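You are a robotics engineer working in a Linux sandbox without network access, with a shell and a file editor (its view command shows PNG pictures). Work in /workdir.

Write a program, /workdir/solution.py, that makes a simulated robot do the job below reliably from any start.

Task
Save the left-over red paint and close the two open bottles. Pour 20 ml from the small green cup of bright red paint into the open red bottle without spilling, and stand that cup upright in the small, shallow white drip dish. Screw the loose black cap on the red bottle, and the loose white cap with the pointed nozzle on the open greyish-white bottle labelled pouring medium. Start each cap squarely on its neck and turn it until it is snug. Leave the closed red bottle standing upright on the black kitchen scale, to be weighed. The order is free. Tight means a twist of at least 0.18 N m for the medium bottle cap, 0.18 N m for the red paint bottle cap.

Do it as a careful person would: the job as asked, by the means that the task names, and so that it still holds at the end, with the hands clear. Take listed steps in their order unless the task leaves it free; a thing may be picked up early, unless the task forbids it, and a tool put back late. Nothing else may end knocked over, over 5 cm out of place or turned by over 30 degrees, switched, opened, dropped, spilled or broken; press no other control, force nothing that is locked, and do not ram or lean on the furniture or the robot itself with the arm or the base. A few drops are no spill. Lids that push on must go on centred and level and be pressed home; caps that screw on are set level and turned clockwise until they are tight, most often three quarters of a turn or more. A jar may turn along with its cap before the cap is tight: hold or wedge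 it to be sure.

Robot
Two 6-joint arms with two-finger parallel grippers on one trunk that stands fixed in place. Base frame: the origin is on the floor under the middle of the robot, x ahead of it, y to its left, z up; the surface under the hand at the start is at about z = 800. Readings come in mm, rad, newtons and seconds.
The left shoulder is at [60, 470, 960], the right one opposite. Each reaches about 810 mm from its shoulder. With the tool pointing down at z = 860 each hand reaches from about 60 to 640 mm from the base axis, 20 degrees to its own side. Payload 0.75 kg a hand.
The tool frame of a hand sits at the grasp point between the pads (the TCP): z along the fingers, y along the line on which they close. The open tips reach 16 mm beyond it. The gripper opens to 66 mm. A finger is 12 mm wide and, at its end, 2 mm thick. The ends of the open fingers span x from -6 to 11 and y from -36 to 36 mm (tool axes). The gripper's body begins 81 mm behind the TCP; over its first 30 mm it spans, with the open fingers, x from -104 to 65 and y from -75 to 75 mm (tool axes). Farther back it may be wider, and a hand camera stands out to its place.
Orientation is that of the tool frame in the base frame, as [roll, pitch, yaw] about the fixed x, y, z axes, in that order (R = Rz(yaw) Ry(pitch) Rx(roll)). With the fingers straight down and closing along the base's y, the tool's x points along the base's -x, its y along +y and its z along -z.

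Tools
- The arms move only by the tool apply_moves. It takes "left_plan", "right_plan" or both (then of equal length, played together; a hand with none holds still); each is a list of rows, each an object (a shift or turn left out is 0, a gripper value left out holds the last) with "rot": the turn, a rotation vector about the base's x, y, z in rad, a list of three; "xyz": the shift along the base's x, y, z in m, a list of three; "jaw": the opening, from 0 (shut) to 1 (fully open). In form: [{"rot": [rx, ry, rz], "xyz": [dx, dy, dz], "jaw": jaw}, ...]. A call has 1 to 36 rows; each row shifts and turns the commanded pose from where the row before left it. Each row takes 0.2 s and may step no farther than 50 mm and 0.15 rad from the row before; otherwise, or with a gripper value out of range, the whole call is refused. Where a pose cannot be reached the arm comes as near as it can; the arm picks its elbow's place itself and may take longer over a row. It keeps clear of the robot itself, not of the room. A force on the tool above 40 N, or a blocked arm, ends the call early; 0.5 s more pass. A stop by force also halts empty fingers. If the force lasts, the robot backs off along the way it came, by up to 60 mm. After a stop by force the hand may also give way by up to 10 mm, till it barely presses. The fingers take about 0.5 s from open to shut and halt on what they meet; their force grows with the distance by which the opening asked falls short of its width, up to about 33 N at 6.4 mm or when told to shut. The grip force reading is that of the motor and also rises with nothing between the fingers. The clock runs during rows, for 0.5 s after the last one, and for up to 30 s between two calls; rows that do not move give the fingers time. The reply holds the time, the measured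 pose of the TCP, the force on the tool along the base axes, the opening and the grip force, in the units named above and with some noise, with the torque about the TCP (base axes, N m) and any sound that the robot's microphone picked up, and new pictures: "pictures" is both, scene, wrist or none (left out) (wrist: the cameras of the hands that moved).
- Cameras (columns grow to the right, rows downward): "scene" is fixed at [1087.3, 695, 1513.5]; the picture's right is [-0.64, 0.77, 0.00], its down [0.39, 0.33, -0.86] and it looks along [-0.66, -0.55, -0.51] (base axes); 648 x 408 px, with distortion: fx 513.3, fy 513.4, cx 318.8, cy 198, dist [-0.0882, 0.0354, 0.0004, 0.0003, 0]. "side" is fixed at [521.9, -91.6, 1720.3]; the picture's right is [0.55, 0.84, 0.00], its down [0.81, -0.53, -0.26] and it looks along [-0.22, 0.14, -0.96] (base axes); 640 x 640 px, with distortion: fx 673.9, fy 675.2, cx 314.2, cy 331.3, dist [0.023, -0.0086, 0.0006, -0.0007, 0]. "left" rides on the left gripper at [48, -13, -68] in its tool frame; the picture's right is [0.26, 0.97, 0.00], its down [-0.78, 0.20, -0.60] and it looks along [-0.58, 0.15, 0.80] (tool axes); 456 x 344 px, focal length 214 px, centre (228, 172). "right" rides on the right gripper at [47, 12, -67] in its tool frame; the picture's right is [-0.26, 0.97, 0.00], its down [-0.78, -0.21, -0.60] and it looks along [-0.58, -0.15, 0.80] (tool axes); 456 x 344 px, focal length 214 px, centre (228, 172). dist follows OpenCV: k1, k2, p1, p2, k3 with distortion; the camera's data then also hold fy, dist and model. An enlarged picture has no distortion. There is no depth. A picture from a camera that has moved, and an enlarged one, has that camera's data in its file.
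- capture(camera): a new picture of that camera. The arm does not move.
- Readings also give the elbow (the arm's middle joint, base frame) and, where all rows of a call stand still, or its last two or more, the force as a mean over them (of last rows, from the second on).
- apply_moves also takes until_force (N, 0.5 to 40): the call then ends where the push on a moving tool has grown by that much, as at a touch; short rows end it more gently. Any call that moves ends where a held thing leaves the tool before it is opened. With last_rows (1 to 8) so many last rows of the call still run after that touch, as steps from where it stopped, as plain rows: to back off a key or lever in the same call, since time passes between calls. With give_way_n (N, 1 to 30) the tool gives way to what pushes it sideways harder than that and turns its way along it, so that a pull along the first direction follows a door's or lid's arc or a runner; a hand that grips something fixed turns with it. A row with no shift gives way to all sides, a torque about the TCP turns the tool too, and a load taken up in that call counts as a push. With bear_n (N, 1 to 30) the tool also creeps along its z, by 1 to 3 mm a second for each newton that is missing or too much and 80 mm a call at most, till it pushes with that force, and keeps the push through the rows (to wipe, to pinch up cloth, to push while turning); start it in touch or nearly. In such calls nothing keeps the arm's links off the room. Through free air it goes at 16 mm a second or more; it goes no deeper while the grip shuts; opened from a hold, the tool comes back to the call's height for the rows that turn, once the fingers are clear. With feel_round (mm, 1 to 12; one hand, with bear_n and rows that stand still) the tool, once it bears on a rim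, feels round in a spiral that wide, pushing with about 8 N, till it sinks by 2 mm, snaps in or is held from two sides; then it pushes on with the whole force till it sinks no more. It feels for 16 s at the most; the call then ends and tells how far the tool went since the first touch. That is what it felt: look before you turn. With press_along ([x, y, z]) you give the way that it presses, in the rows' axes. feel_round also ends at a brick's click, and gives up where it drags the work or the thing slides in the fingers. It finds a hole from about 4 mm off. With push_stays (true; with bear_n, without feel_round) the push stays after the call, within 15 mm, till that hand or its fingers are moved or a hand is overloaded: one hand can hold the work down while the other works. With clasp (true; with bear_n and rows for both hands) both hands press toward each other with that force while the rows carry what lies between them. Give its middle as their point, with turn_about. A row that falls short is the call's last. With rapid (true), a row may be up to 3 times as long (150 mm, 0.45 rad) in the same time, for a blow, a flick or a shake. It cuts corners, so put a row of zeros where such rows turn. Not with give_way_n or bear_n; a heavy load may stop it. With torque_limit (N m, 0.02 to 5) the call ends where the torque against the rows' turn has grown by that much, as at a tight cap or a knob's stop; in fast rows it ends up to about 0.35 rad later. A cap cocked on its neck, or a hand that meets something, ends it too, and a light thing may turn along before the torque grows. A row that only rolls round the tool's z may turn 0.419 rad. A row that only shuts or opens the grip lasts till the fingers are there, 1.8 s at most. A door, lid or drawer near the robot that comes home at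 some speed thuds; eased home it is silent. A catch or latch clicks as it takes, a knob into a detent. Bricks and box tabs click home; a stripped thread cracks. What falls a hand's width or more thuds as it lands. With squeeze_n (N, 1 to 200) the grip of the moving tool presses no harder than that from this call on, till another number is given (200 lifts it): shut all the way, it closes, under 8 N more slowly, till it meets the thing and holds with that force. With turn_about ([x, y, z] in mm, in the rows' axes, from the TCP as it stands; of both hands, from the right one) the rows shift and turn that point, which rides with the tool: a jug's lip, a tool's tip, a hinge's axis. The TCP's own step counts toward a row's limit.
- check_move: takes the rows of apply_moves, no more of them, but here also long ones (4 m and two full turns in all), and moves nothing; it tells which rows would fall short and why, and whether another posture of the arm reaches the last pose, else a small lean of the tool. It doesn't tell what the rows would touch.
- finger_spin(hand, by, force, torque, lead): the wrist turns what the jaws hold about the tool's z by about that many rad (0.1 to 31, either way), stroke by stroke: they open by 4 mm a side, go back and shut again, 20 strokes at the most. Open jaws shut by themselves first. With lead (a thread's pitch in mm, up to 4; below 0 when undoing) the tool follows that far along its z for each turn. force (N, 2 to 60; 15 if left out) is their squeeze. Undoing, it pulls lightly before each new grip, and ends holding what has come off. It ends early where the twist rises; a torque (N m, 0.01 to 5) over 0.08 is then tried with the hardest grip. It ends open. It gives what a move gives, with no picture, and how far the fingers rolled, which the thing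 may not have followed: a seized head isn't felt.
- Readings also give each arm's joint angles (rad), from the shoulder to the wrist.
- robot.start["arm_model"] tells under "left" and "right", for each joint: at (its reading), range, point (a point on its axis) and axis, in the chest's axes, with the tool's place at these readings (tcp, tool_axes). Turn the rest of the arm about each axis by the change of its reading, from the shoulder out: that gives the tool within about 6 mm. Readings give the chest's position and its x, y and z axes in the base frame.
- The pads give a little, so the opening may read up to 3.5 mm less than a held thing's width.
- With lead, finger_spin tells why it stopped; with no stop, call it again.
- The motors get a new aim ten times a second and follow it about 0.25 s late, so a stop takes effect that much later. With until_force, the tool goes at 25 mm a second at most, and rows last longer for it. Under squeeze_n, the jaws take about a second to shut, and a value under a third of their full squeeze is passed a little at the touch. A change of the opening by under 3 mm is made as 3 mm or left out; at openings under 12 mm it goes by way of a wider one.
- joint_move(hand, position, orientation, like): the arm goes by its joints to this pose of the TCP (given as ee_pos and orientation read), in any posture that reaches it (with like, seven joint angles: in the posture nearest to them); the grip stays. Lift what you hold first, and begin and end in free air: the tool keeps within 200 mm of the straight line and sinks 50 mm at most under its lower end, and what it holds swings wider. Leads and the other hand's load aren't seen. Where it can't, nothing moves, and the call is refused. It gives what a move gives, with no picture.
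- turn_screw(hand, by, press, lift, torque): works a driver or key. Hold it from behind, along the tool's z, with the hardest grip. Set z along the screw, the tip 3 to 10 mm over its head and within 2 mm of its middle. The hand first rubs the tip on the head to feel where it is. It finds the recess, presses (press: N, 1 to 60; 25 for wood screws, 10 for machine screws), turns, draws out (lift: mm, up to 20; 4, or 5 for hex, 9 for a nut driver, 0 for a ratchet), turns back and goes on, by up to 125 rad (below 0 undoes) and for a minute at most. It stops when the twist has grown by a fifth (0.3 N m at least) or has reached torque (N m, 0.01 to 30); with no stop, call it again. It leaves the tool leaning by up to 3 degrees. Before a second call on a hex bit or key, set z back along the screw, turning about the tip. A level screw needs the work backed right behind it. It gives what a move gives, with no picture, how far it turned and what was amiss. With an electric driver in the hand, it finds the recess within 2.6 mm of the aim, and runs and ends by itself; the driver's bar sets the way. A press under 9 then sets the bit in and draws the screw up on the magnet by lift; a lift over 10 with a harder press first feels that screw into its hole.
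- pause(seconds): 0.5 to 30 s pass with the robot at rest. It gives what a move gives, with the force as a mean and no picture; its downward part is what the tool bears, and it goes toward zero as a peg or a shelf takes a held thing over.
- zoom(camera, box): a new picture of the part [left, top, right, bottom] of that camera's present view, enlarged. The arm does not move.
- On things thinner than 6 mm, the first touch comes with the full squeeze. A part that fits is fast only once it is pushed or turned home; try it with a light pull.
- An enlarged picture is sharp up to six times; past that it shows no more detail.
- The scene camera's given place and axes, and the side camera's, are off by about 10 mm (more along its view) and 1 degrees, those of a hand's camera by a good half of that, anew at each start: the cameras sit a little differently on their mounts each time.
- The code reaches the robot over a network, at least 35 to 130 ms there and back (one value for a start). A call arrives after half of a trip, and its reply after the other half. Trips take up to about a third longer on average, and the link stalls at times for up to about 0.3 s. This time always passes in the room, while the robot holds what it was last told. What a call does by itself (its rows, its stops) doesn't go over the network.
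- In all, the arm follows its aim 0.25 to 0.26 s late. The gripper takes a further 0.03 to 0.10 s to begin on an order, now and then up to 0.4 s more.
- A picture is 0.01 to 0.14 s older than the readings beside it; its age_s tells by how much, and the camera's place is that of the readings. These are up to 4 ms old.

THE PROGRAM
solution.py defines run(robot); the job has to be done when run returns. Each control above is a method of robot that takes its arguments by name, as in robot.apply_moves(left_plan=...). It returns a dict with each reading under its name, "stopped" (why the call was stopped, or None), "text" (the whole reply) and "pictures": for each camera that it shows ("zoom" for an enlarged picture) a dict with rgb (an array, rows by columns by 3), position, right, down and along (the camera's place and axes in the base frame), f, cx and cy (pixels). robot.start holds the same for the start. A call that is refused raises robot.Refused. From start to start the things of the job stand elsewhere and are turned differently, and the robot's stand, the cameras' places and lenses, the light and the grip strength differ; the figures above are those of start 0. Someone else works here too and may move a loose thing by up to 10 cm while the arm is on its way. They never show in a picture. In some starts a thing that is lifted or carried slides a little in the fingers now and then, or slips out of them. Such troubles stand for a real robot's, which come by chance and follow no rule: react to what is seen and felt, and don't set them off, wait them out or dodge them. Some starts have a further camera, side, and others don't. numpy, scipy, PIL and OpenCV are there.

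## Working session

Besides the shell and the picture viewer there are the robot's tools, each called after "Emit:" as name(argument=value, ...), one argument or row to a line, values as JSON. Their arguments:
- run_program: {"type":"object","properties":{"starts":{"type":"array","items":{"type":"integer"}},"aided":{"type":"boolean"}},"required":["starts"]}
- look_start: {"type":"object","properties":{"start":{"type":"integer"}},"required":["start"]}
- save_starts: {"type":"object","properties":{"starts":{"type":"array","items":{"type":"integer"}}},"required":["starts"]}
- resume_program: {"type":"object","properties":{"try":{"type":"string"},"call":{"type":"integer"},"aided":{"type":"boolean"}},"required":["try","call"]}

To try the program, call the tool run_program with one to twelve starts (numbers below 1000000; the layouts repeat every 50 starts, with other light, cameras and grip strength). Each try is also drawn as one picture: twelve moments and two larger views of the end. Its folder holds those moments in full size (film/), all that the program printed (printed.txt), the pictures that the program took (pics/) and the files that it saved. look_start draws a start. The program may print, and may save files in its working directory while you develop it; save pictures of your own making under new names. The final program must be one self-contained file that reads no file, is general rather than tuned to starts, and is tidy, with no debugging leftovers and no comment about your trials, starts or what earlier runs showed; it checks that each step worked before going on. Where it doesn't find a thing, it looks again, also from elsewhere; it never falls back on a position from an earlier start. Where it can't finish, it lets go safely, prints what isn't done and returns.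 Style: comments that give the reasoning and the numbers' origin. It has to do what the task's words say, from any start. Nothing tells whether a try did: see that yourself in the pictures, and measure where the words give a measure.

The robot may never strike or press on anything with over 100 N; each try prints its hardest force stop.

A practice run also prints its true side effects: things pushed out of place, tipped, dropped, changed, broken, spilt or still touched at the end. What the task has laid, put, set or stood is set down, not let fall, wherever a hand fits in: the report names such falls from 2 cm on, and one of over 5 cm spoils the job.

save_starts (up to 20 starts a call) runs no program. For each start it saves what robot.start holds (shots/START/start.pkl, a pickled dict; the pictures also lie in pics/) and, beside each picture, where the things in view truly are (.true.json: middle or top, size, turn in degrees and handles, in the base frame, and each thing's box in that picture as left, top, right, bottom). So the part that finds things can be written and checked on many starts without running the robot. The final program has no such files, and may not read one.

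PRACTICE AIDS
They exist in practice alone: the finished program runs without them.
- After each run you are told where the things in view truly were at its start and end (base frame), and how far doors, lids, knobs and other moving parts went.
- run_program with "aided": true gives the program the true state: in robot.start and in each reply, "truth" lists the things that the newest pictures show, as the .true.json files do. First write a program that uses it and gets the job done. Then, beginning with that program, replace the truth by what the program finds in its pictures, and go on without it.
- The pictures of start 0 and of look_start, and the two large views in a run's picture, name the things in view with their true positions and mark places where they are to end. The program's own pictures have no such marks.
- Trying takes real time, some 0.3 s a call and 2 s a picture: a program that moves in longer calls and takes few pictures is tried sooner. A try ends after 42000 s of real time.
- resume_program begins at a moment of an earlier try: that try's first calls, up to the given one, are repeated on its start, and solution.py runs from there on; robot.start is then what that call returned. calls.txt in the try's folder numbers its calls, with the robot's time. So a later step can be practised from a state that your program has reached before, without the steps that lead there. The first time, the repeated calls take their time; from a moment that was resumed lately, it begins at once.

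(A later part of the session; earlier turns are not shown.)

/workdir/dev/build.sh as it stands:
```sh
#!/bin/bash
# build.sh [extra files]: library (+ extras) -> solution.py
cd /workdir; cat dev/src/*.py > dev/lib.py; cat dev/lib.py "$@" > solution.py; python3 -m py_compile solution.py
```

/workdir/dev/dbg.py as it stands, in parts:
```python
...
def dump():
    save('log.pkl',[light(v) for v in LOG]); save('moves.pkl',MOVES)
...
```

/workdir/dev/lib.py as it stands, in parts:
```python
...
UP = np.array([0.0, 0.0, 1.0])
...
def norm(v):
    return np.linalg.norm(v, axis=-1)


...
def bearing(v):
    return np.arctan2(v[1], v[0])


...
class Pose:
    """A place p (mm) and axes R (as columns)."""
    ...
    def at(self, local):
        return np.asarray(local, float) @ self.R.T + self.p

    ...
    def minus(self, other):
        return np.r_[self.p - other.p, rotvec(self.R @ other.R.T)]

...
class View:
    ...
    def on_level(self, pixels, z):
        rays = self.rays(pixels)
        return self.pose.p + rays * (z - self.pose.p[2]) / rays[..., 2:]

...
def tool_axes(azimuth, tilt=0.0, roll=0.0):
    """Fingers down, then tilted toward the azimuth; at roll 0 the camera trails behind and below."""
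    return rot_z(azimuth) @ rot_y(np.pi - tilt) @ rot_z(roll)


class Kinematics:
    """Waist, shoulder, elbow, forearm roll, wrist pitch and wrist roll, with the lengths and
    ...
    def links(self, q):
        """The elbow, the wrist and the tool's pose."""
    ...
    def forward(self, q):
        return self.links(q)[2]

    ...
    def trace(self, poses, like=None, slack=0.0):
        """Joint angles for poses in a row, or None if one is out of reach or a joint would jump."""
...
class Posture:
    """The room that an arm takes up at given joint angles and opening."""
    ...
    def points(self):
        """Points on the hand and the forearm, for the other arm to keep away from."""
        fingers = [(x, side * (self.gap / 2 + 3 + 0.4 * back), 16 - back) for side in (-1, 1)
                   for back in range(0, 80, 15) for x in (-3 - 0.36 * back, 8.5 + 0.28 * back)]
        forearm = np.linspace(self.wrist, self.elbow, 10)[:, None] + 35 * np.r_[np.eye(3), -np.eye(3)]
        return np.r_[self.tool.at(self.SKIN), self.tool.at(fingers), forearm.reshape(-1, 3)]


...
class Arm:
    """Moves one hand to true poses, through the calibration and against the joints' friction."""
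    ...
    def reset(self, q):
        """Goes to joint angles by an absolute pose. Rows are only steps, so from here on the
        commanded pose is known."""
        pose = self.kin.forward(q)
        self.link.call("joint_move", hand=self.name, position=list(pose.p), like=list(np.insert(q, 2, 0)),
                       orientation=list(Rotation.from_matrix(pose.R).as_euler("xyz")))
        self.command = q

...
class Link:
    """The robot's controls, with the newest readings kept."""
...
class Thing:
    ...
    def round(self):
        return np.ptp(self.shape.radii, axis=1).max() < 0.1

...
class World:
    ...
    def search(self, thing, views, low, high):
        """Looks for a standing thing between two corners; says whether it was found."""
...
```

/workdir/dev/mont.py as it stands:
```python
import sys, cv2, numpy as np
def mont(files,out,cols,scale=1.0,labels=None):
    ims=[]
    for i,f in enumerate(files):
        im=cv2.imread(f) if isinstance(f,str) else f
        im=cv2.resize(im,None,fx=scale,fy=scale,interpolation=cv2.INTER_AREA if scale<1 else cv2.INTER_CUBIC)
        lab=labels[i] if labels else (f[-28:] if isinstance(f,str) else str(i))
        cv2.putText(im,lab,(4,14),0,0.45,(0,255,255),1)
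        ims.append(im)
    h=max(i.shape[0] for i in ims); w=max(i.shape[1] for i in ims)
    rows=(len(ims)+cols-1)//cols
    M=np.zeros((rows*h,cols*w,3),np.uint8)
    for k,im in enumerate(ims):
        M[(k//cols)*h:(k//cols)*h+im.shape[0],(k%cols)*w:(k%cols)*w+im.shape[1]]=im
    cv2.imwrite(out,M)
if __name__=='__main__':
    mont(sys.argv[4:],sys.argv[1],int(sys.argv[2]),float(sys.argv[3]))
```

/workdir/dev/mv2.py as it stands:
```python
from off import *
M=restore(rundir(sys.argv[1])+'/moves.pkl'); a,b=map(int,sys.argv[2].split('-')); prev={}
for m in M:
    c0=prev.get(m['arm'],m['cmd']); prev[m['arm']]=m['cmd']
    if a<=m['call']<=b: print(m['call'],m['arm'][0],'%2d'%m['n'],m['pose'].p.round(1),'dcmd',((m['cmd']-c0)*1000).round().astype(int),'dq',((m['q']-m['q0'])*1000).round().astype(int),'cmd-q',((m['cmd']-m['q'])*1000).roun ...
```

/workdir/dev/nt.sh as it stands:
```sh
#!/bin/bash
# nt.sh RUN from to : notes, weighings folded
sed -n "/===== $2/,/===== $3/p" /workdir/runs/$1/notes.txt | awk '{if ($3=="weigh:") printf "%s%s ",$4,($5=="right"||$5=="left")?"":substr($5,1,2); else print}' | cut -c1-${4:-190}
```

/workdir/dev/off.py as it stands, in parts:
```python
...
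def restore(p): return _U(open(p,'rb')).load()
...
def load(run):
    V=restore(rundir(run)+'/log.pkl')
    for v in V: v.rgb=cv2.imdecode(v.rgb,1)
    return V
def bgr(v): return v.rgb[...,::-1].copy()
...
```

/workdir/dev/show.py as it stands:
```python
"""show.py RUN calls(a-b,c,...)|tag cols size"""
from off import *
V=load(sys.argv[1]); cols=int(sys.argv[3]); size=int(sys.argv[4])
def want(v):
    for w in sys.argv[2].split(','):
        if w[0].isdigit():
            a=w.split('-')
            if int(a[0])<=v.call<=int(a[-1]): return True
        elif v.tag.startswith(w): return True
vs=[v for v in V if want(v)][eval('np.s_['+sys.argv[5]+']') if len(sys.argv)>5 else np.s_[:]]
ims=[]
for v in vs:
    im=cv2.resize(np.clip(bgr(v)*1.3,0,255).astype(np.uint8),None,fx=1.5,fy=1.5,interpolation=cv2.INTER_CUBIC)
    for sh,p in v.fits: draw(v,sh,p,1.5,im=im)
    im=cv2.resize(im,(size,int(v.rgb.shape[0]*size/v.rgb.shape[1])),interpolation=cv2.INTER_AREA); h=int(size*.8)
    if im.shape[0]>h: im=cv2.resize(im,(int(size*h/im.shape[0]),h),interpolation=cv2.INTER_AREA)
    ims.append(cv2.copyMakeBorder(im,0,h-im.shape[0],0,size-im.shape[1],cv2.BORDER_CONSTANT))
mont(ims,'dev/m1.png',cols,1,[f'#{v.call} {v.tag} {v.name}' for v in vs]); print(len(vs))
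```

View /workdir/dev/m1.png

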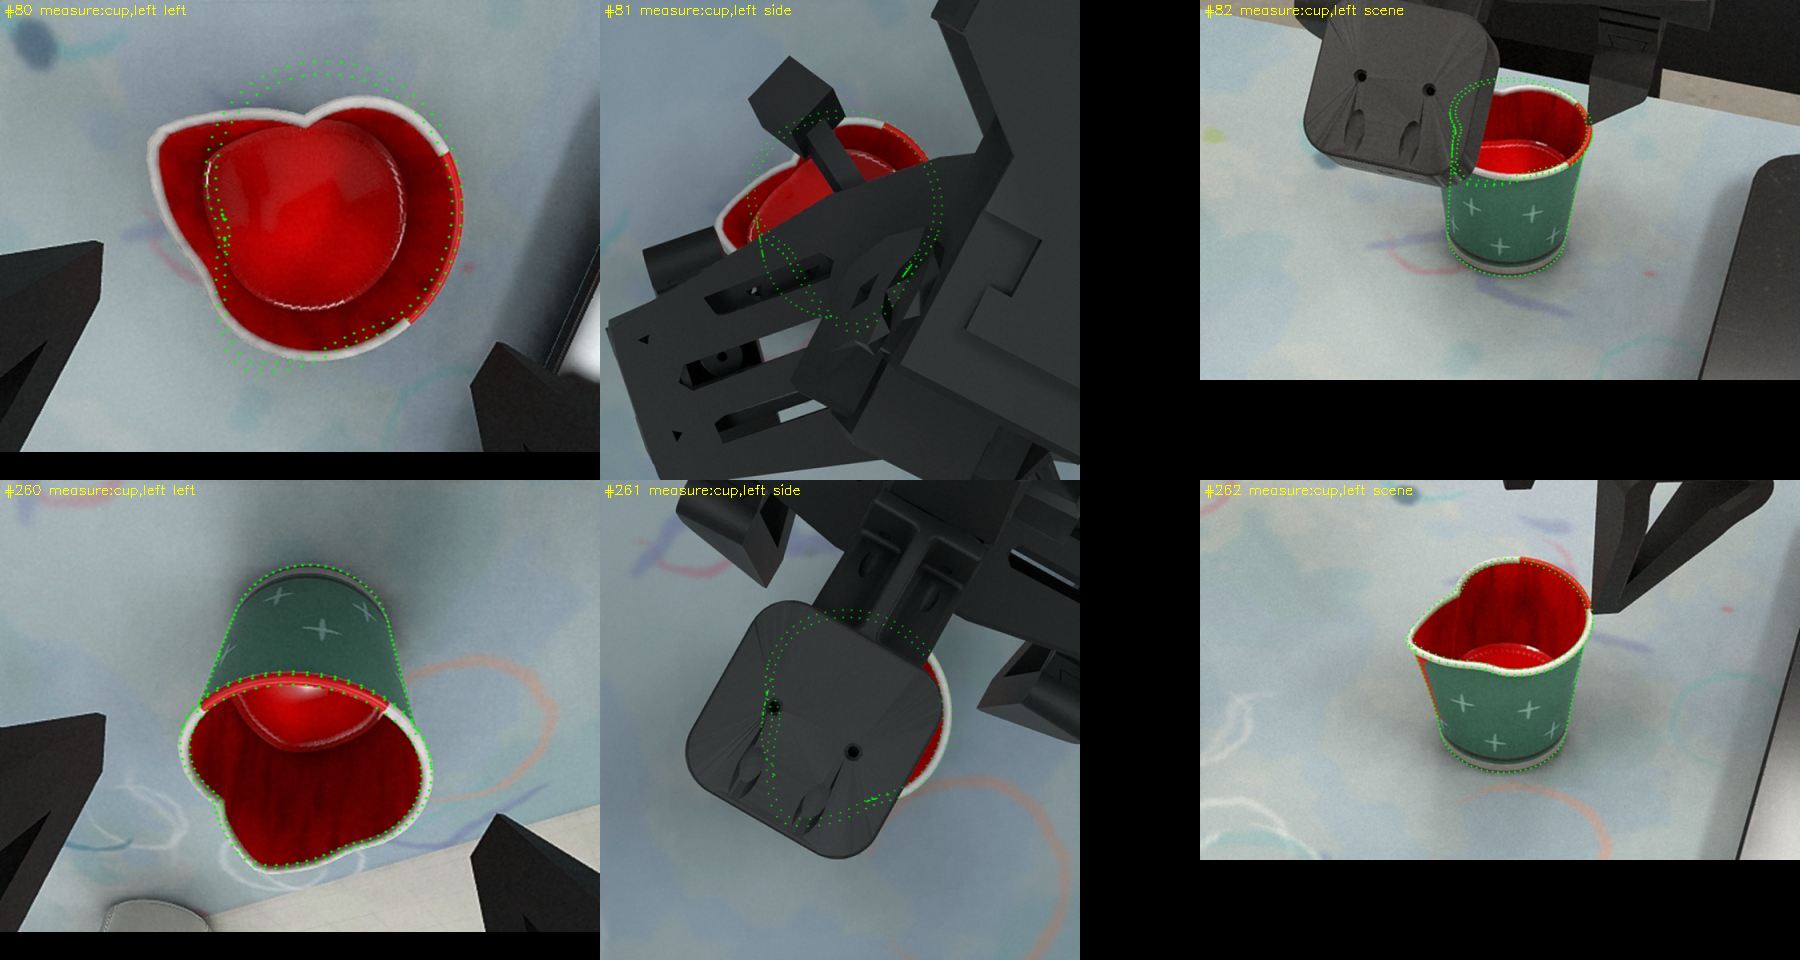

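```bash
cd /workdir; sed -i "s#'dev/m1.png'#'/workdir/dev/m1.png'#" dev/show.py; python3 dev/show.py 033_start70 237-242 3 600
```

```text
6
```

View /workdir/dev/m1.png

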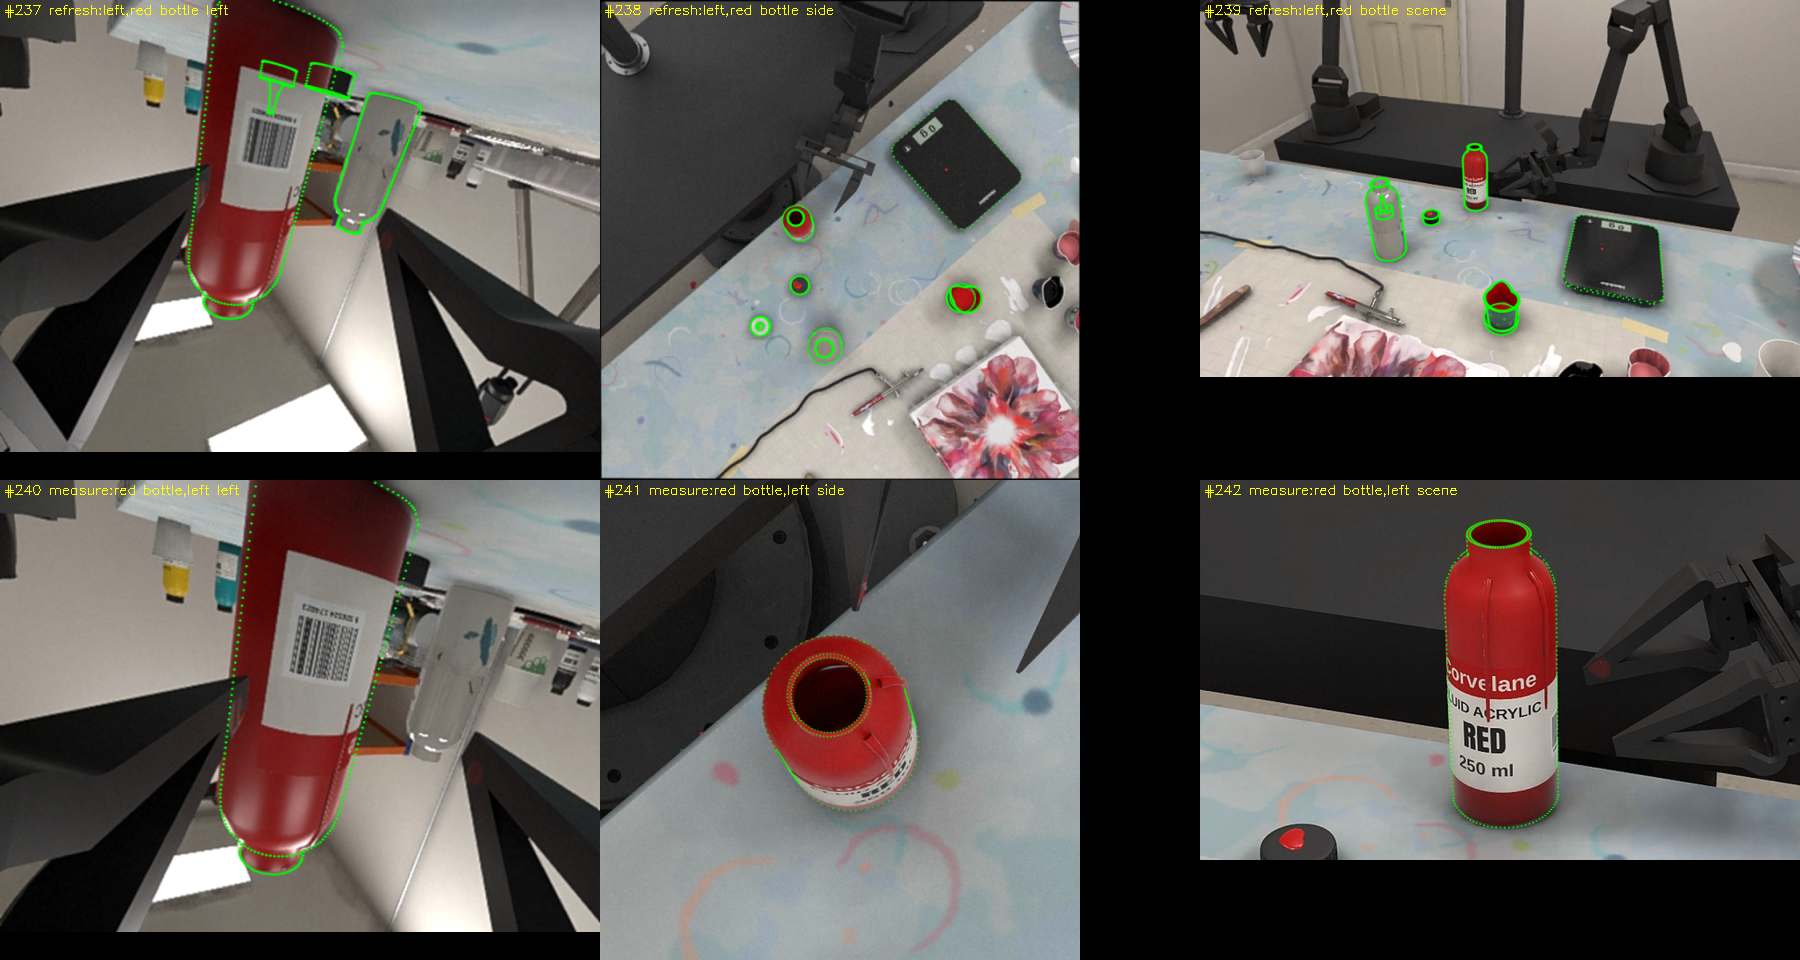

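```bash
cd /workdir; cat > dev/e14.py <<'E'


def run(robot):
    np.set_printoptions(suppress=True,precision=2,linewidth=170)
    link=Link(robot); arm=Arm(link,'left'); other=Arm(link,'right')
    other.reset(other.parking); arm.reset(arm.parking)
    def rows(qs,q0):
        out=[]
        for q in qs:
            s=arm.kin.forward(q).minus(arm.kin.forward(q0)); q0=q
            out.append({'xyz':list(s[:3]/1000),'rot':list(s[3:])})
        return out
    goal=np.array([1.17,.47,2.6,-.09,-1.39,0])
    r=robot.check_move(left_plan=rows(np.linspace(arm.command,goal,25)[1:],arm.command)); print({k:v for k,v in r.items() if k!='pictures'})
    print(robot.start['arm_model'].keys(), arm.kin.hand, arm.kin.links(goal)[:2])
    try:
        r=robot.joint_move(hand='left',position=list(arm.kin.forward(goal).p),like=list(np.insert(goal,2,0)),orientation=list(Rotation.from_matrix(arm.kin.forward(goal).R).as_euler('xyz'))); print(r['text'])
    except robot.Refused as e: print('refused',e)
E
dev/build.sh dev/e14.py
```

```text
(no output)
```

Emit:
run_program(
  starts=[70],
  aided=true,
)

```text
start 70: the program ran to its end; ended at 4 s after 4 calls; force stops 0; side effects: none; picture: runs/034_start70/film.png
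truly, at the start (base frame, mm): red paint cup middle [402.0, 170.0, 827.0], turned -63.0 degrees; red paint bottle middle [290.0, -37.0, 874.0], turned 86.0 degrees; shallow drip dish middle [584.0, 181.0, 806.0], turned 152.0 degrees; pouring medium bottle middle [479.0, -75.0, 880.0], turned -53.0 degrees; kitchen scale pan top [398.0, 350.0, 818.0], turned -90.0 degrees; medium bottle cap middle [370.0, -150.0, 823.0], turned -90.0 degrees; red paint bottle cap middle [360.0, -40.0, 808.0], turned -90.0 degrees; kitchen scale tare button middle [294.0, 295.0, 819.0], slid to -0.0 (shut 0.0, open 2.0); kitchen scale middle [380.0, 350.0, 809.0], turned -90.0 degrees
truly, at the end (base frame, mm): red paint cup middle [402.0, 170.0, 827.0], turned -63.0 degrees; red paint bottle middle [290.0, -37.0, 874.0], turned 86.0 degrees; shallow drip dish middle [584.0, 181.0, 806.0], turned 152.0 degrees; pouring medium bottle middle [479.0, -75.0, 880.0], turned -53.0 degrees; kitchen scale pan top [398.0, 350.0, 818.0], turned -90.0 degrees; small empty cup middle [300.0, -560.0, 827.0], turned -90.0 degrees; kitchen scale middle [380.0, 350.0, 809.0], turned -90.0 degrees; kitchen scale tare button middle [294.0, 295.0, 819.0], slid to -0.0 (shut 0.0, open 2.0); yellow paint bottle cap middle [340.0, -830.0, 944.0], turned -89.0 degrees; turntable middle [400.0, 780.0, 866.0], turned to -0.0 degrees (shut 0.0, open 360.0); turquoise paint bottle cap middle [450.0, -830.0, 944.0], turned -68.0 degrees; air hose middle [591.0, -515.0, 804.0]; empty pouring cup middle [620.0, 570.0, 842.0], turned -90.0 degrees; yellow paint bottle middle [340.0, -830.0, 874.0], turned -89.0 degrees
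truly, parts that move: kitchen scale tare button slides from 0 (shut) to 2 (open) mm: -0 at the start, -0 to -0 on the way, -0 at the end; turntable turns from 0 (shut) to 360 (open) degrees: -0 at the start, -0 to -0 on the way, -0 at the end
rt: row 23, 24 (row 23: the arm would meet the robot's body; short by 8.0 mm and 0.017 rad; no clear posture reaches the last pose from here; it does with the tool turned by [0.175, 0.07, -0.175] rad about the base axes)", 'left hand would fall short': "row 23, 24 (row 23: the arm would meet the robot's body; short by 8.0 mm and 0.017 rad; no clear posture reaches the last pose from here; it does with the tool turned by [0.175, 0.07, -0.175] rad about the base axes)", 'truth': [{'name': 'red paint cup', 'centre': [402.0, 170.0, 827.0], 'size': [59.0, 54.0, 54.0], 'yaw': -63.0, 'tilt': 0, 'foot_top_z': [800.0, 854.0]}, {'name': 'red paint bottle', 'centre': [290.0, -37.0, 874.0], 'size': [53.0, 53.0, 149.0], 'yaw': 86.0, 'tilt': 0, 'foot_top_z': [800.0, 949.0]}, {'name': 'shallow drip dish', 'centre': [584.0, 181.0, 806.0], 'size': [56.0, 55.0, 11.0], 'yaw': 152.0, 'tilt': 0, 'foot_top_z': [800.0, 811.0]}, {'name': 'pouring medium bottle', 'centre': [479.0, -75.0, 880.0], 'size': [60.0, 60.0, 160.0], 'yaw': -53.0, 'tilt': 0, 'foot_top_z': [800.0, 960.0]}, {'name': 'kitchen scale pan', 'top': [398.0, 350.0, 818.0], 'size': [146.0, 140.0], 'yaw': -90.0}, {'name': 'small empty cup', 'centre': [300.0, -560.0, 827.0], 'size': [58.0, 57.0, 54.0], 'yaw': -90.0, 'tilt': 0, 'foot_top_z': [800.0, 854.0]}, {'name': 'kitchen scale', 'centre': [380.0, 350.0, 809.0], 'size': [170.0, 220.0, 18.0], 'yaw': -90.0, 'tilt': 0, 'foot_top_z': [800.0, 818.0]}, {'name': 'kitchen scale tare button', 'centre': [294.0, 295.0, 819.0], 'handles': [[294.0, 295.0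, 821.0]], 'moves': 'slides', 'axis': [0.0, 0.0, -1.0], 'now': -0.0, 'shut_open': [0.0, 2.0]}, {'name': 'turntable', 'centre': [400.0, 780.0, 866.0], 'handles': [[262.0, 780.0, 866.0]], 'moves': 'turns', 'axis': [0.0, 0.0, 1.0], 'pivot': [400.0, 780.0, 860.0], 'now': -0.0, 'shut_open': [0.0, 360.0]}, {'name': 'air hose', 'centre': [591.0, -515.0, 804.0], 'corners': [[655.0, -816.0, 803.0], [587.0, -40.0, 806.0], [573.0, -42.0, 805.0], [578.0, -819.0, 803.0]], 'top_z': 820.0}, {'name': 'empty pouring cup', 'centre': [620.0, 570.0, 842.0], 'size': [83.0, 81.0, 84.0], 'yaw': -90.0, 'tilt': 0, 'foot_top_z': [800.0, 884.0]}, {'name': 'yellow paint bottle', 'centre': [340.0, -830.0, 874.0], 'size': [53.0, 53.0, 149.0], 'yaw': -89.0, 'tilt': 0, 'foot_top_z': [800.0, 949.0]}]}
dict_keys(['left', 'right']) 199.71745041432914 (array([ 133.71,  296.05, 1200.76]), array([142.08, 276.29, 901.55]))
refused it found no way there; nothing moved
```

```bash
cd /workdir; cat > dev/e14.py <<'E'


def run(robot):
    import pickle,re
    link=Link(robot); arms={n:Arm(link,n) for n in ('left','right')}
    for a in arms.values(): a.reset(a.parking)
    out=[]; rng=np.random.default_rng(0)
    for name,arm in arms.items():
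        def rows(qs,q0):
            out=[]
            for q in qs:
                s=arm.kin.forward(q).minus(arm.kin.forward(q0)); q0=q
                out.append({'xyz':list(s[:3]/1000),'rot':list(s[3:])})
            return out
        n=0
        while n<(170 if name=='left' else 50):
            p=np.array([rng.uniform(130,330),rng.uniform(-200,450)*arm.kin.side,0]); tilt=rng.choice([1.48,1.48,1.48,0.9,0.6,0,-0.3,-0.6])
            az=bearing(p-arm.kin.shoulder)+rng.uniform(-1,1)*rng.choice([0.2,1.0]); roll=0 if tilt else rng.uniform(-2.6,2.6)
            path=arm.kin.trace([Pose(p+UP*z,tool_axes(az,tilt,roll)) for z in np.arange(1000,815,-7)])
            if path is None: continue
            path=list(np.linspace(arm.command,path[0],9)[1:-1])+path
            r=robot.check_move(**{name+'_plan':rows(path,arm.command)}); n+=1
            out.append((name,path,r.get(name+' hand would fall short'),r['text'][:300]))
    pickle.dump(out,open('probe.pkl','wb'))
    print(len(out))
E
dev/build.sh dev/e14.py; python3 - <<'E'
import sys; sys.path.insert(0,'dev')
from off import *
V=[v for v in load('033_start70') if v.name in('scene','side') and v.call in(238,239)]
for v in V: cv2.imwrite('/workdir/dev/m_%s.png'%v.name,cv2.resize(np.clip(bgr(v)*2.2,0,255).astype(np.uint8),None,fx=2,fy=2,interpolation=cv2.INTER_CUBIC))
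E
```

```text
(no output)
```

Emit:
run_program(
  starts=[70],
  aided=true,
)

```text
start 70: the program ran to its end; ended at 22 s after 222 calls; force stops 0; side effects: none; picture: runs/035_start70/film.png
truly, at the start (base frame, mm): red paint cup middle [402.0, 170.0, 827.0], turned -63.0 degrees; red paint bottle middle [290.0, -37.0, 874.0], turned 86.0 degrees; shallow drip dish middle [584.0, 181.0, 806.0], turned 152.0 degrees; pouring medium bottle middle [479.0, -75.0, 880.0], turned -53.0 degrees; kitchen scale pan top [398.0, 350.0, 818.0], turned -90.0 degrees; medium bottle cap middle [370.0, -150.0, 823.0], turned -90.0 degrees; red paint bottle cap middle [360.0, -40.0, 808.0], turned -90.0 degrees; kitchen scale tare button middle [294.0, 295.0, 819.0], slid to -0.0 (shut 0.0, open 2.0); kitchen scale middle [380.0, 350.0, 809.0], turned -90.0 degrees
truly, at the end (base frame, mm): red paint cup middle [402.0, 170.0, 827.0], turned -63.0 degrees; red paint bottle middle [290.0, -37.0, 874.0], turned 86.0 degrees; shallow drip dish middle [584.0, 181.0, 806.0], turned 152.0 degrees; pouring medium bottle middle [479.0, -75.0, 880.0], turned -53.0 degrees; kitchen scale pan top [398.0, 350.0, 818.0], turned -90.0 degrees; small empty cup middle [300.0, -560.0, 827.0], turned -90.0 degrees; kitchen scale middle [380.0, 350.0, 809.0], turned -90.0 degrees; kitchen scale tare button middle [294.0, 295.0, 819.0], slid to -0.0 (shut 0.0, open 2.0); yellow paint bottle cap middle [340.0, -830.0, 944.0], turned -89.0 degrees; turntable middle [400.0, 780.0, 866.0], turned to -0.0 degrees (shut 0.0, open 360.0); turquoise paint bottle cap middle [450.0, -830.0, 944.0], turned -68.0 degrees; air hose middle [591.0, -515.0, 804.0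]; empty pouring cup middle [620.0, 570.0, 842.0], turned -90.0 degrees; yellow paint bottle middle [340.0, -830.0, 874.0], turned -89.0 degrees
truly, parts that move: kitchen scale tare button slides from 0 (shut) to 2 (open) mm: -0 at the start, -0 to -0 on the way, -0 at the end; turntable turns from 0 (shut) to 360 (open) degrees: -0 at the start, -0 to -0 on the way, -0 at the end
220
```

View /workdir/dev/m_scene.png

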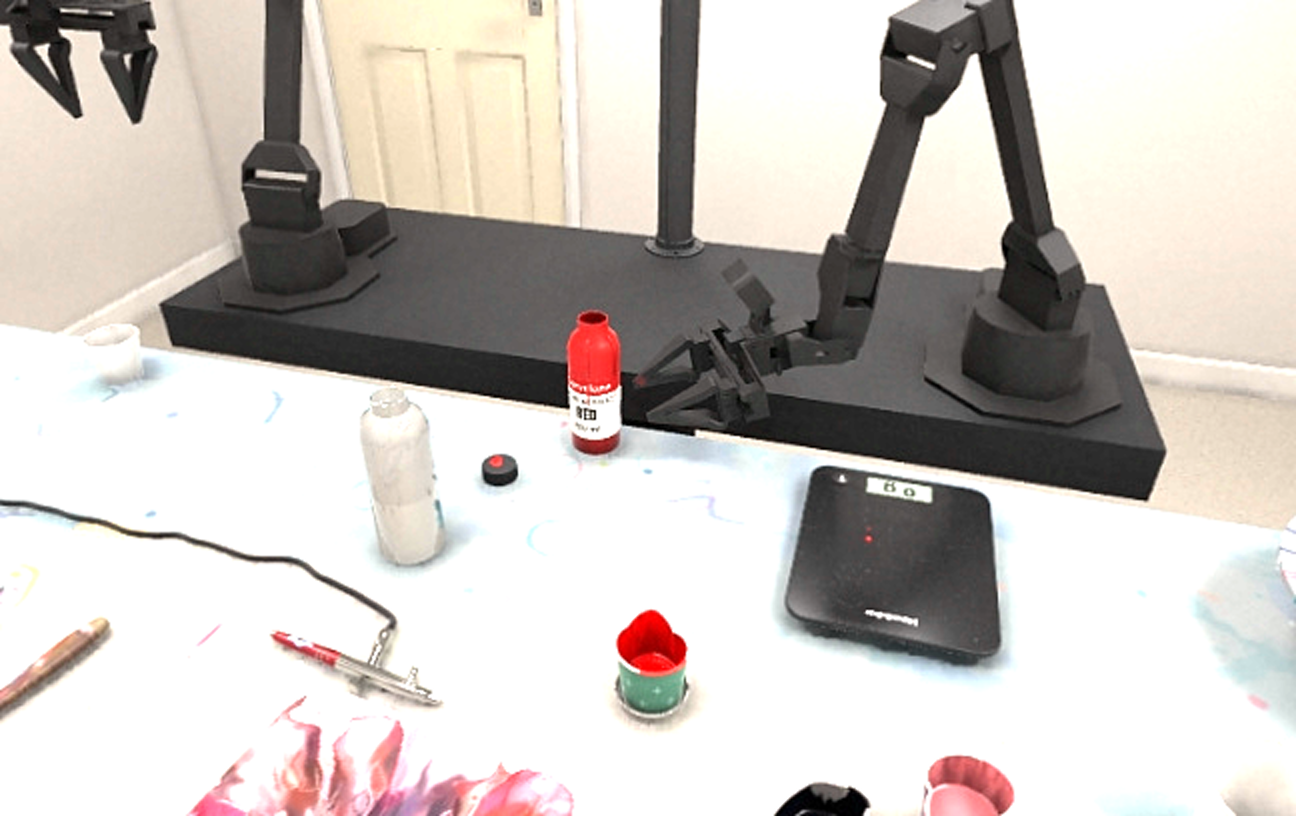

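```bash
cd /workdir; cat > dev/t9.py <<'E'
from off import *
import re,collections
V=[v for v in load('033_start70') if v.call==239][0]
for z in (800,820,830,840,860): print(z,V.on_level(np.array([(162,305),(1165,452),(1105,285)])/2,z).round().tolist())
st=pickle.load(open('/workdir/shots/0/start.pkl','rb')); K={n:Kinematics(st,n) for n in('left','right')}
P=pickle.load(open('/workdir/runs/035_start70/probe.pkl','rb'))
print(collections.Counter(re.search(r'\(row \d+: ([^;]*)',s).group(1) if s else None for _,_,s,_ in P))
free=[];hit=[]
for n,path,s,t in P:
    k=int(re.search(r'\(row (\d+)',s).group(1))-1 if s else len(path)
    if k>7: free+=[(n,q) for q in path[7:k]]
    if s and 'body' in s and k>7: hit.append((n,path[k]))
    elif s and k<=7: print('early',k,s[:90])
pickle.dump((free,hit),open('/tmp/fh.pkl','wb')); print(len(free),len(hit))
def pts(n,q):
    p=Posture(K[n],q,66); return p.points()
F=[pts(*a) for a in free]; H=[pts(*a) for a in hit]
for X in (150,160,170,180,190,200):
  for Z in (800,810,820,830,840):
    def d(p):
        o=p[:,[0,2]]-[X,Z]; return (norm(np.maximum(o,0))+np.minimum(o.max(1),0)).min()
    f=np.array([d(p) for p in F]); h=np.array([d(p) for p in H])
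    print(X,Z,'hit: max %.0f mean %.0f sd %.1f'%(h.max(),h.mean(),h.std()),'free min %.0f'%f.min())
E
python3 dev/t9.py
```

```text
800 [[123.0, -656.0, 800.0], [119.0, 619.0, 800.0], [-328.0, 621.0, 800.0]]
820 [[156.0, -621.0, 820.0], [153.0, 607.0, 820.0], [-278.0, 610.0, 820.0]]
830 [[173.0, -603.0, 830.0], [169.0, 601.0, 830.0], [-253.0, 604.0, 830.0]]
840 [[189.0, -586.0, 840.0], [186.0, 595.0, 840.0], [-228.0, 598.0, 840.0]]
860 [[223.0, -551.0, 860.0], [219.0, 583.0, 860.0], [-179.0, 586.0, 860.0]]
Counter({"the arm would meet the robot's body": 126, None: 86, "the arm can't take that pose from this posture": 8})
early 4 row 5, 6, 7, 29, 30, 31, 32, 33, 34 (row 5: the arm can't take that pose from this posture
early 4 row 5, 6, 7, 8, 9, 10, 11, 12, 13, 14, 15, 16, 17, 18, 19, 20, 21, 22, 23, 24, 25, 26, 27,
early 5 row 6, 24, 25, 26, 27, 28, 29, 30, 31, 32, 33, 34 (row 6: the arm can't take that pose fro
early 4 row 5, 24, 25, 26, 27, 28, 29, 30, 31, 32, 33, 34 (row 5: the arm can't take that pose fro
early 5 row 6, 24, 25, 26, 27, 28, 29, 30, 31, 32, 33, 34 (row 6: the arm can't take that pose fro
early 4 row 5, 24, 25, 26, 27, 28, 29, 30, 31, 32, 33, 34 (row 5: the arm can't take that pose fro
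early 5 row 6, 29, 30, 31, 32, 33, 34 (row 6: the arm can't take that pose from this posture; shor
early 4 row 5, 6, 7, 29, 30, 31, 32, 33, 34 (row 5: the arm can't take that pose from this posture
4968 126
150 800 hit: max 100 mean 31 sd 8.1 free min 15
150 810 hit: max 90 mean 22 sd 8.5 free min 10
150 820 hit: max 80 mean 13 sd 9.5 free min 0
150 830 hit: max 70 mean 5 sd 11.0 free min -8
150 840 hit: max 60 mean -1 sd 13.0 free min -18
160 800 hit: max 100 mean 28 sd 8.1 free min 9
160 810 hit: max 90 mean 19 sd 7.8 free min 3
160 820 hit: max 80 mean 10 sd 7.9 free min 0
160 830 hit: max 70 mean 2 sd 8.8 free min -10
160 840 hit: max 60 mean -5 sd 10.5 free min -18
170 800 hit: max 100 mean 26 sd 9.3 free min 3
170 810 hit: max 90 mean 17 sd 8.1 free min -1
170 820 hit: max 80 mean 8 sd 7.7 free min -7
170 830 hit: max 70 mean -0 sd 7.6 free min -10
170 840 hit: max 60 mean -8 sd 8.5 free min -20
180 800 hit: max 100 mean 24 sd 11.4 free min 0
180 810 hit: max 90 mean 15 sd 9.6 free min -7
180 820 hit: max 80 mean 7 sd 8.2 free min -11
180 830 hit: max 70 mean -2 sd 7.6 free min -17
180 840 hit: max 60 mean -10 sd 7.5 free min -20
190 800 hit: max 100 mean 22 sd 13.2 free min -4
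190 810 hit: max 90 mean 13 sd 11.6 free min -10
190 820 hit: max 80 mean 5 sd 9.7 free min -17
190 830 hit: max 70 mean -3 sd 8.2 free min -21
190 840 hit: max 60 mean -12 sd 7.6 free min -27
200 800 hit: max 100 mean 21 sd 14.8 free min -11
200 810 hit: max 90 mean 12 sd 13.3 free min -14
200 820 hit: max 80 mean 3 sd 11.7 free min -20
200 830 hit: max 70 mean -5 sd 9.7 free min -27
200 840 hit: max 60 mean -13 sd 8.2 free min -31
```

```bash
cd /workdir; cat > dev/t9.py <<'E'
from off import *
st=pickle.load(open('/workdir/shots/0/start.pkl','rb')); K={n:Kinematics(st,n) for n in('left','right')}
free,hit=pickle.load(open('/tmp/fh.pkl','rb'))
def d(n,q):
    p=Posture(K[n],q,66).points(); o=p[:,[0,2]]-[170,830]; e=(norm(np.maximum(o,0))+np.minimum(o.max(1),0)); return e.min(),e.argmin()
h=sorted([(*d(n,q),n,q) for n,q in hit],key=lambda a:-a[0])
print(len(Posture.SKIN))
for a in h[:10]: print(round(a[0]),a[1],a[2],a[3],K[a[2]].links(a[3])[1],K[a[2]].forward(a[3]).p)
print(np.percentile([a[0] for a in h],[0,10,50,90,98]))
E
python3 dev/t9.py; python3 - <<'E'
import sys; sys.path.insert(0,'/workdir/dev')
from off import *
# how near did past real runs come to the plate?
st=pickle.load(open('/workdir/shots/0/start.pkl','rb')); K={n:Kinematics(st,n) for n in('left','right')}
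for r in sorted(glob.glob('/workdir/runs/033*')+glob.glob('/workdir/runs/029*')):
    M=restore(r+'/moves.pkl'); best=[]
    for m in M:
        p=Posture(K[m['arm']],m['cmd'],66).points(); o=p[:,[0,2]]-[170,830]; best.append((norm(np.maximum(o,0))+np.minimum(o.max(1),0)).min())
    e=np.array([abs(m['cmd']-m['q']).max() for m in M])
    print(r[-12:],'plate %.0f'%min(best),'max lag %.3f'%e.max(),[(M[k]['call'],round(e[k],2)) for k in np.argsort(-e)[:3]])
E
```

```text
284
70 284 left [ 0.77 -0.56  2.61 -0.02  1.39 -0.05] [ 172.21  360.88 1106.55] [132.28 404.34 915.75]
16 284 left [ 0.18 -0.42  2.72  0.    0.85 -1.59] [ 213.84  441.88 1059.47] [213.84 441.88 859.75]
8 286 left [ 1.06  0.13  2.22 -0.    0.79 -1.04] [ 212.7   199.11 1038.44] [212.7  199.11 838.73]
8 287 left [ 0.39 -0.22  2.72 -0.    0.64 -0.5 ] [ 218.47  405.05 1024.47] [218.47 405.05 824.75]
7 287 left [ 0.39 -0.02  2.59 -0.01  0.87 -0.01] [ 259.16  387.8  1008.54] [205.05 411.37 817.74]
7 284 left [ 1.28  0.45  1.68 -0.    1.01 -1.74] [ 184.14   50.24 1045.42] [184.14  50.24 845.71]
7 303 right [ 1.16  0.41  1.99  0.65  0.2  -0.84] [ 209.04 -124.46  990.66] [229.53 -15.11 824.68]
7 289 left [ 0.73  0.07  2.46 -0.13  0.89 -0.25] [ 248.55  301.59 1008.53] [220.62 353.59 817.74]
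6 303 right [ 1.08  0.26  2.28  0.96  0.09 -1.11] [ 202.9  -202.65  987.75] [ 238.29 -103.91  817.68]
6 287 left [1.05 0.37 1.94 0.03 1.13 0.06] [ 250.71  133.37 1015.51] [217.75 182.33 824.72]
[-16.51  -4.79  -1.27   4.69   7.93]
/029_start60 plate 8 max lag 0.054 [(183, np.float64(0.05)), (47, np.float64(0.05)), (283, np.float64(0.05))]
/029_start61 plate 14 max lag 0.080 [(539, np.float64(0.08)), (525, np.float64(0.08)), (526, np.float64(0.08))]Traceback (most recent call last):
  File "<stdin>", line 6, in <module>
  File "/workdir/dev/off.py", line 8, in restore
    def restore(p): return _U(open(p,'rb')).load()
                              ~~~~^^^^^^^^
FileNotFoundError: [Errno 2] No such file or directory: '/workdir/runs/029_start62/moves.pkl'
```

```bash
cd /workdir; python3 - <<'E'
import sys,os; sys.path.insert(0,'/workdir/dev')
from off import *
st=pickle.load(open('/workdir/shots/0/start.pkl','rb')); K={n:Kinematics(st,n) for n in('left','right')}
for r in sorted(glob.glob('/workdir/runs/033*')+glob.glob('/workdir/runs/029*')):
    if not os.path.exists(r+'/moves.pkl'): continue
    M=restore(r+'/moves.pkl'); best=[]
    for m in M:
        p=K[m['arm']].forward(m['cmd']).at(Posture.SKIN); best.append(np.maximum(p[:,0]-170,p[:,2]-830).min())
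    e=np.array([abs(m['cmd']-m['q']) for m in M]); c=np.array([norm(K[m['arm']].forward(m['cmd']).p-K[m['arm']].forward(m['q']).p) for m in M])
    print(r[-11:],'plate %.0f'%min(best),'lag',(e.max(0)*1000).round(),[M[k]['call'] for k in e.argmax(0)],'mm %.0f'%c.max())
E
dev/nt.sh 033_start66 2 3; cat runs/033_start66/printed.txt;  dev/nt.sh 033_start66 5 9 | grep -v settle | grep -v bear | head -60
```

```text
029_start60 plate 7 lag [11. 54. 26. 17. 18. 16.] [447, 183, 341, 236, 442, 242] mm 34
029_start61 plate 12 lag [44. 80. 70. 30. 49. 21.] [550, 539, 550, 550, 550, 550] mm 44
029_start63 plate 26 lag [22. 58. 25. 21. 17. 24.] [602, 49, 515, 72, 13, 602] mm 40
029_start64 plate 18 lag [ 80.  70. 100.  47.  59.  38.] [444, 415, 444, 444, 444, 444] mm 51
029_start65 plate 7 lag [15. 58. 29. 15. 16. 13.] [515, 349, 154, 237, 282, 505] mm 32
033_start66 plate 13 lag [11. 59. 33. 11. 24. 13.] [316, 231, 178, 143, 250, 311] mm 37
033_start67 plate 13 lag [14. 58. 48. 32. 19. 44.] [231, 49, 470, 302, 75, 302] mm 43
033_start68 plate 21 lag [ 9. 62. 39. 16. 18. 18.] [45, 42, 439, 45, 287, 287] mm 45
033_start69 plate 12 lag [ 9. 55. 38. 17. 24. 30.] [314, 55, 606, 57, 606, 309] mm 40
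033_start70 plate -16 lag [ 790.  746.  423. 3092. 3650. 3055.] [343, 343, 343, 438, 396, 396] mm 484
033_start71 plate 6 lag [18. 61. 33. 14. 20. 49.] [207, 501, 164, 421, 325, 325] mm 43
033_start72 plate 11 lag [15. 59. 39. 16. 22. 37.] [603, 624, 552, 416, 552, 412] mm 41
033_start73 plate 24 lag [10. 61. 44. 18. 23. 36.] [255, 53, 540, 539, 360, 360] mm 48
 285.9 #175 ===== 2 stand the cup in the dish
 290.8 #177   settle left [525. 297. 988.] [-2.  -1.8  3.2] -> [-0.1  1.6  1. ] 0.2deg n 1 F [22. -5.  3.]
 293.8 #178   settle left [554. 161. 988.] [ 2.4 -1.1  0.6] -> [ 2.4 -1.1  0.6] 0.4deg n 0 F [-23.  15.  -9.]
 297.9 #180   settle left [588. 140. 858.] [-1.9  3.4  1.3] -> [1.5 0.1 0.6] 0.4deg n 1 F [ 29. -18.  -2.]
 297.9 #180 carry:left  
 297.9 #183 refresh:left,dish False 
 297.9 #186 measure:dish,left at [589.1 137.1 800. ] moved [ 0.  -0.5  0. ] [0. 0. 0.] deg tilt 0.0 like 0.49 true-mine [-0.1  3.9  0.5] tilt 0 
 297.9 #189 measure_held:cup,left at [588.3 140.2 824.6] moved [0.4 1.3 0.8] [-0.5 -0.3 -2.4] deg tilt 0.7 like 0.45 true-mine [-1.1  4.5  0.6] tilt 1 
 304.1 #192   settle left [589. 137. 817.] [ 2.  -3.4 -0.2] -> [0.  0.5 0.2] 0.2deg n 2 F [-23.  14.   1.]
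 313.6 #199   settle left [589. 137. 809.] [-6.   3.3 -6.1] -> [ 0.7  1.1 -0.4] 0.5deg n 6 F [-11.   7.   0.]
 319.1 #202 jaws: left (66.0,) -> 65.9 F 0.1 
 327.0 #205 release:left  
 327.0 #205 put:left,dish  
 327.0 #207 measure:cup at [592.4 132.5 804. ] moved [ 1.2 -4.3  0. ] [ 0.   0.  11.9] deg tilt 0.0 like 0.34 true-mine [-2.4  9.5  4.2] tilt 13 
 327.0 #207 ===== 3 close the red bottle
20.3 ml poured
Trying to close the medium bottle: the medium bottle is not seen standing where it should
Trying to put the medium bottle back: the medium bottle is not seen standing where it should
Trying to put the medium bottle back: the medium bottle is no longer where it was
Trying to put the medium bottle back: the medium bottle is no longer where it was
Trying to put the medium bottle back: the medium bottle is no longer where it was
Not done: put the medium bottle back; see that all is still in place
time 953.1 calls 590 pics 238 cpu 168
 571.9 #361 ===== 5 close the medium bottle
 583.5 #362 jaws: right (66.0,) -> 66.1 F 0.1 
 587.3 #366 search:medium bottle True [ 445. -170.  800.] true-mine [1.6 2.5 0. ] tilt 0 
 587.3 #366 search:white cap False [ 368. -201.  800.]  
 587.3 #366 refresh:right,medium bottle False 
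 587.3 #369 measure:medium bottle,right at [ 445.  -170.1  800. ] moved [-0.3  0.4  0. ] [0. 0. 0.] deg tilt 0.0 like 0.24 true-mine [2.  2.1 0. ] tilt 0 
 603.4 #378 jaws: right (0, 25) -> 31.7 F 25.5 
 606.6 #380 take:medium bottle  cpu 5
 610.2 #382 carry:right  
 610.2 #385 search:white cap False [ 368. -201.  800.]  
 610.2 #385 refresh:right False 
 610.2 #388 measure_held:medium bottle,right at [418.  -83.7 816.8] moved [ 0.2  1.  -0.5] [ 0.3  1.8 -0. ] deg tilt 2.0 like 0.16 true-mine [-0.8  2.4  1.2] tilt 1 
 634.6 #404 jaws: right (66.0,) -> 65.7 F 0.0 
 642.2 #407 release:right  
 642.2 #407 put:right  
 642.2 #409 measure:medium bottle TROUBLE the medium bottle is not seen standing where it should
 642.2 #417 search:medium bottle False [419. -80. 800.]  
 697.2 #437 search:medium bottle True [417. -82. 800.] true-mine [0.5 2.4 0. ] tilt 0 
 697.2 #437 ===== 5 close the medium bottle
 708.7 #438 jaws: left (66.0,) -> 66.1 F 0.1 
 716.2 #443 refresh:left,medium bottle False 
 716.2 #446 measure:medium bottle,left at [417.3 -82.3 800. ] moved [-0.2  0.1  0. ] [0. 0. 0.] deg tilt 0.0 like 0.38 true-mine [0.7 2.3 0. ] tilt 0 
 725.5 #451 jaws: left (0, 28) -> 56.5 F 27.4 
 728.0 #453 jaws: right (66.0,) -> 65.7 F 0.1 
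 731.8 #457 refresh:right,white cap False 
 731.8 #460 measure:white cap,right at [ 367.6 -201.2  800. ] moved [-0.5 -0.1  0. ] [0. 0. 0.] deg tilt 0.0 like 0.40 true-mine [ 2.4  1.2 -0.8] tilt 0 
 754.0 #475 jaws: right (0, 15) -> 36.2 F 12.8 
 756.0 #476 take:white cap  
 770.5 #479 carry:right  
 770.5 #483 measure_held:white cap,right at [394.4 -92.6 984.2] moved [-0.5 -0.3 -0.1] [-0.3  0.7  0. ] deg tilt 1.2 like 0.39 true-mine [0.2 1.4 0. ] tilt 1 
 770.5 #486 measure:medium bottle,right at [420.8 -86.8 799.9] moved [ 0.9 -0.4 -0. ] [-0.2  0.6 -0. ] deg tilt 0.9 like 0.34 true-mine [1.7 2.7 0.1] tilt 0 
 782.9 #492 jaws: right (0,) -> 35.8 F 27.0 
 795.2 #495 jaws: right (0,) -> 36.0 F 27.3 
 805.5 #498 jaws: right (np.float64(51.4),) -> 51.5 F 0.1 
 817.3 #502 jaws: right (0,) -> 35.3 F 28.2 
 819.9 #504 jaws: right (66.0,) -> 66.1 F 0.1 
 830.1 #507 release:right  
 831.7 #508 jaws: left (66.0,) -> 66.1 F 0.0 
 842.5 #512 release:left  
 842.5 #514 measure:medium bottle at [422.2 -84.8 800. ] moved [1.6 2.2 0. ] [0. 0. 0.] deg tilt 0.0 like 0.28 true-mine [  0.8   1.8 -17.1] tilt 0 
 842.5 #514 ===== 6 put the medium bottle back
 844.9 #515 jaws: right (66.0,) -> 66.1 F 0.1 
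 850.2 #520 search:medium bottle False [422. -85. 800.]  
 850.2 #520 refresh:right,medium bottle False 
 850.2 #523 measure:medium bottle,right TROUBLE the medium bottle is not seen standing where it should
 850.2 #523 take:medium bottle TROUBLE the medium bottle is not seen standing where it should
 857.7 #533 ===== 6 put the medium bottle back
 860.5 #534 jaws: right (66.0,) -> 66.1 F 0.1 
 864.6 #538 search:medium bottle False [422. -85. 800.]  
 864.6 #538 refresh:right,medium bottle TROUBLE the medium bottle is no longer where it was
 864.6 #538 take:medium bottle TROUBLE the medium bottle is no longer where it was
 871.5 #548 ===== 6 put the medium bottle back
 874.2 #549 jaws: right (66.0,) -> 66.1 F 0.1 
 878.4 #553 search:medium bottle False [422. -85. 800.]  
 878.4 #553 refresh:right,medium bottle TROUBLE the medium bottle is no longer where it was
 878.4 #553 take:medium bottle TROUBLE the medium bottle is no longer where it was
 885.4 #563 search:medium bottle False [422. -85. 800.]  
 940.0 #583 ===== 6 put the medium bottle back
 942.0 #584 jaws: right (66.0,) -> 66.1 F 0.0 
 946.2 #588 search:medium bottle False [422. -85. 800.]  
```

```bash
cd /workdir; python3 dev/show.py 033_start66 184-189,206-207 4 480; python3 dev/mv2.py 033_start66 190-205
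```

```text
8
190 l  7 [586.4 140.7 850. ] dcmd [ 13  65 -20 -27  12  55] dq [  6  24 -26 -21  23  52] cmd-q [  4  -6 -16  -5   0   5]
191 l  3 [585.2 138.7 849.7] dcmd [ 4  0  0 -3 -4  3] dq [ 4  1  0 -1 -1  5] cmd-q [  4  -7 -16  -6  -3   4]
192 l  3 [587.9 136.9 849.6] dcmd [  0   0   0  -2 -15  -3] dq [  2   5  -8  -5 -10   2] cmd-q [  2 -12  -8  -2  -8  -1]
193 l  7 [593.4 134.6 847.9] dcmd [ -6  13  -1   8 -21  -4] dq [ -3  11 -11   6 -23  -6] cmd-q [ -2 -10   2   0  -6   0]
194 l  3 [587.2 139.3 838. ] dcmd [ 1  0 15 -4 18  5] dq [ 0 -2 31 -5  1  6] cmd-q [ -1  -9 -13   1  11   0]
195 l  3 [586.7 139.4 838.3] dcmd [  1   0 -15   3   7  -3] dq [-1  2 -5  4  9  0] cmd-q [  1 -10 -23   0   9  -3]
196 l  3 [589.3 136.7 845. ] dcmd [  4   0 -10   0   1  -4] dq [  2   1 -22  -2   9  -2] cmd-q [  3 -11 -11   3   1  -5]
197 l  3 [590.5 135.5 843.4] dcmd [ -1   0   8   0 -14  -1] dq [  0   1   7   1 -18  -6] cmd-q [  2 -12 -10   2   5   0]
198 l  3 [588.2 135.9 842.5] dcmd [-1  0  0  1 12  5] dq [ 0  1 -1  4 12  0] cmd-q [  1 -12  -9  -2   5   4]
199 l  3 [587.5 136.3 842.2] dcmd [-1  0  0  0  4  4] dq [ 0  1 -2  0  7  7] cmd-q [  0 -13  -7  -2   3   1]
200 l  7 [588.8 137.4 838.9] dcmd [ -1   0  22  -3 -30  -5] dq [ -1  -1  16  -4 -23  -3] cmd-q [  1 -12  -1  -1  -4  -2]
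201 l  7 [589.8 137.3 837.3] dcmd [ 0  3  9  1 -9 -1] dq [  0   0   6  -2 -13   0] cmd-q [ 1 -9  2  2  0 -3]
202 l  4 [589.5 137.  836.6] dcmd [0 0 0 0 0 0] dq [ 0  0  2  1 -2  0] cmd-q [ 1 -9  0  1  2 -3]
203 l 10 [573.8 148.8 889.9] dcmd [  -5 -182   79    0   70   -1] dq [  -4 -141   85    2   62  -11] cmd-q [  0 -50  -6  -2  10   8]
204 l 18 [ 300.5  470.5 1129.9] dcmd [ -550 -1108   725   -29   715    89] dq [ -552 -1136   725   -30   712    89] cmd-q [  1 -22  -6  -1  13   7]
```

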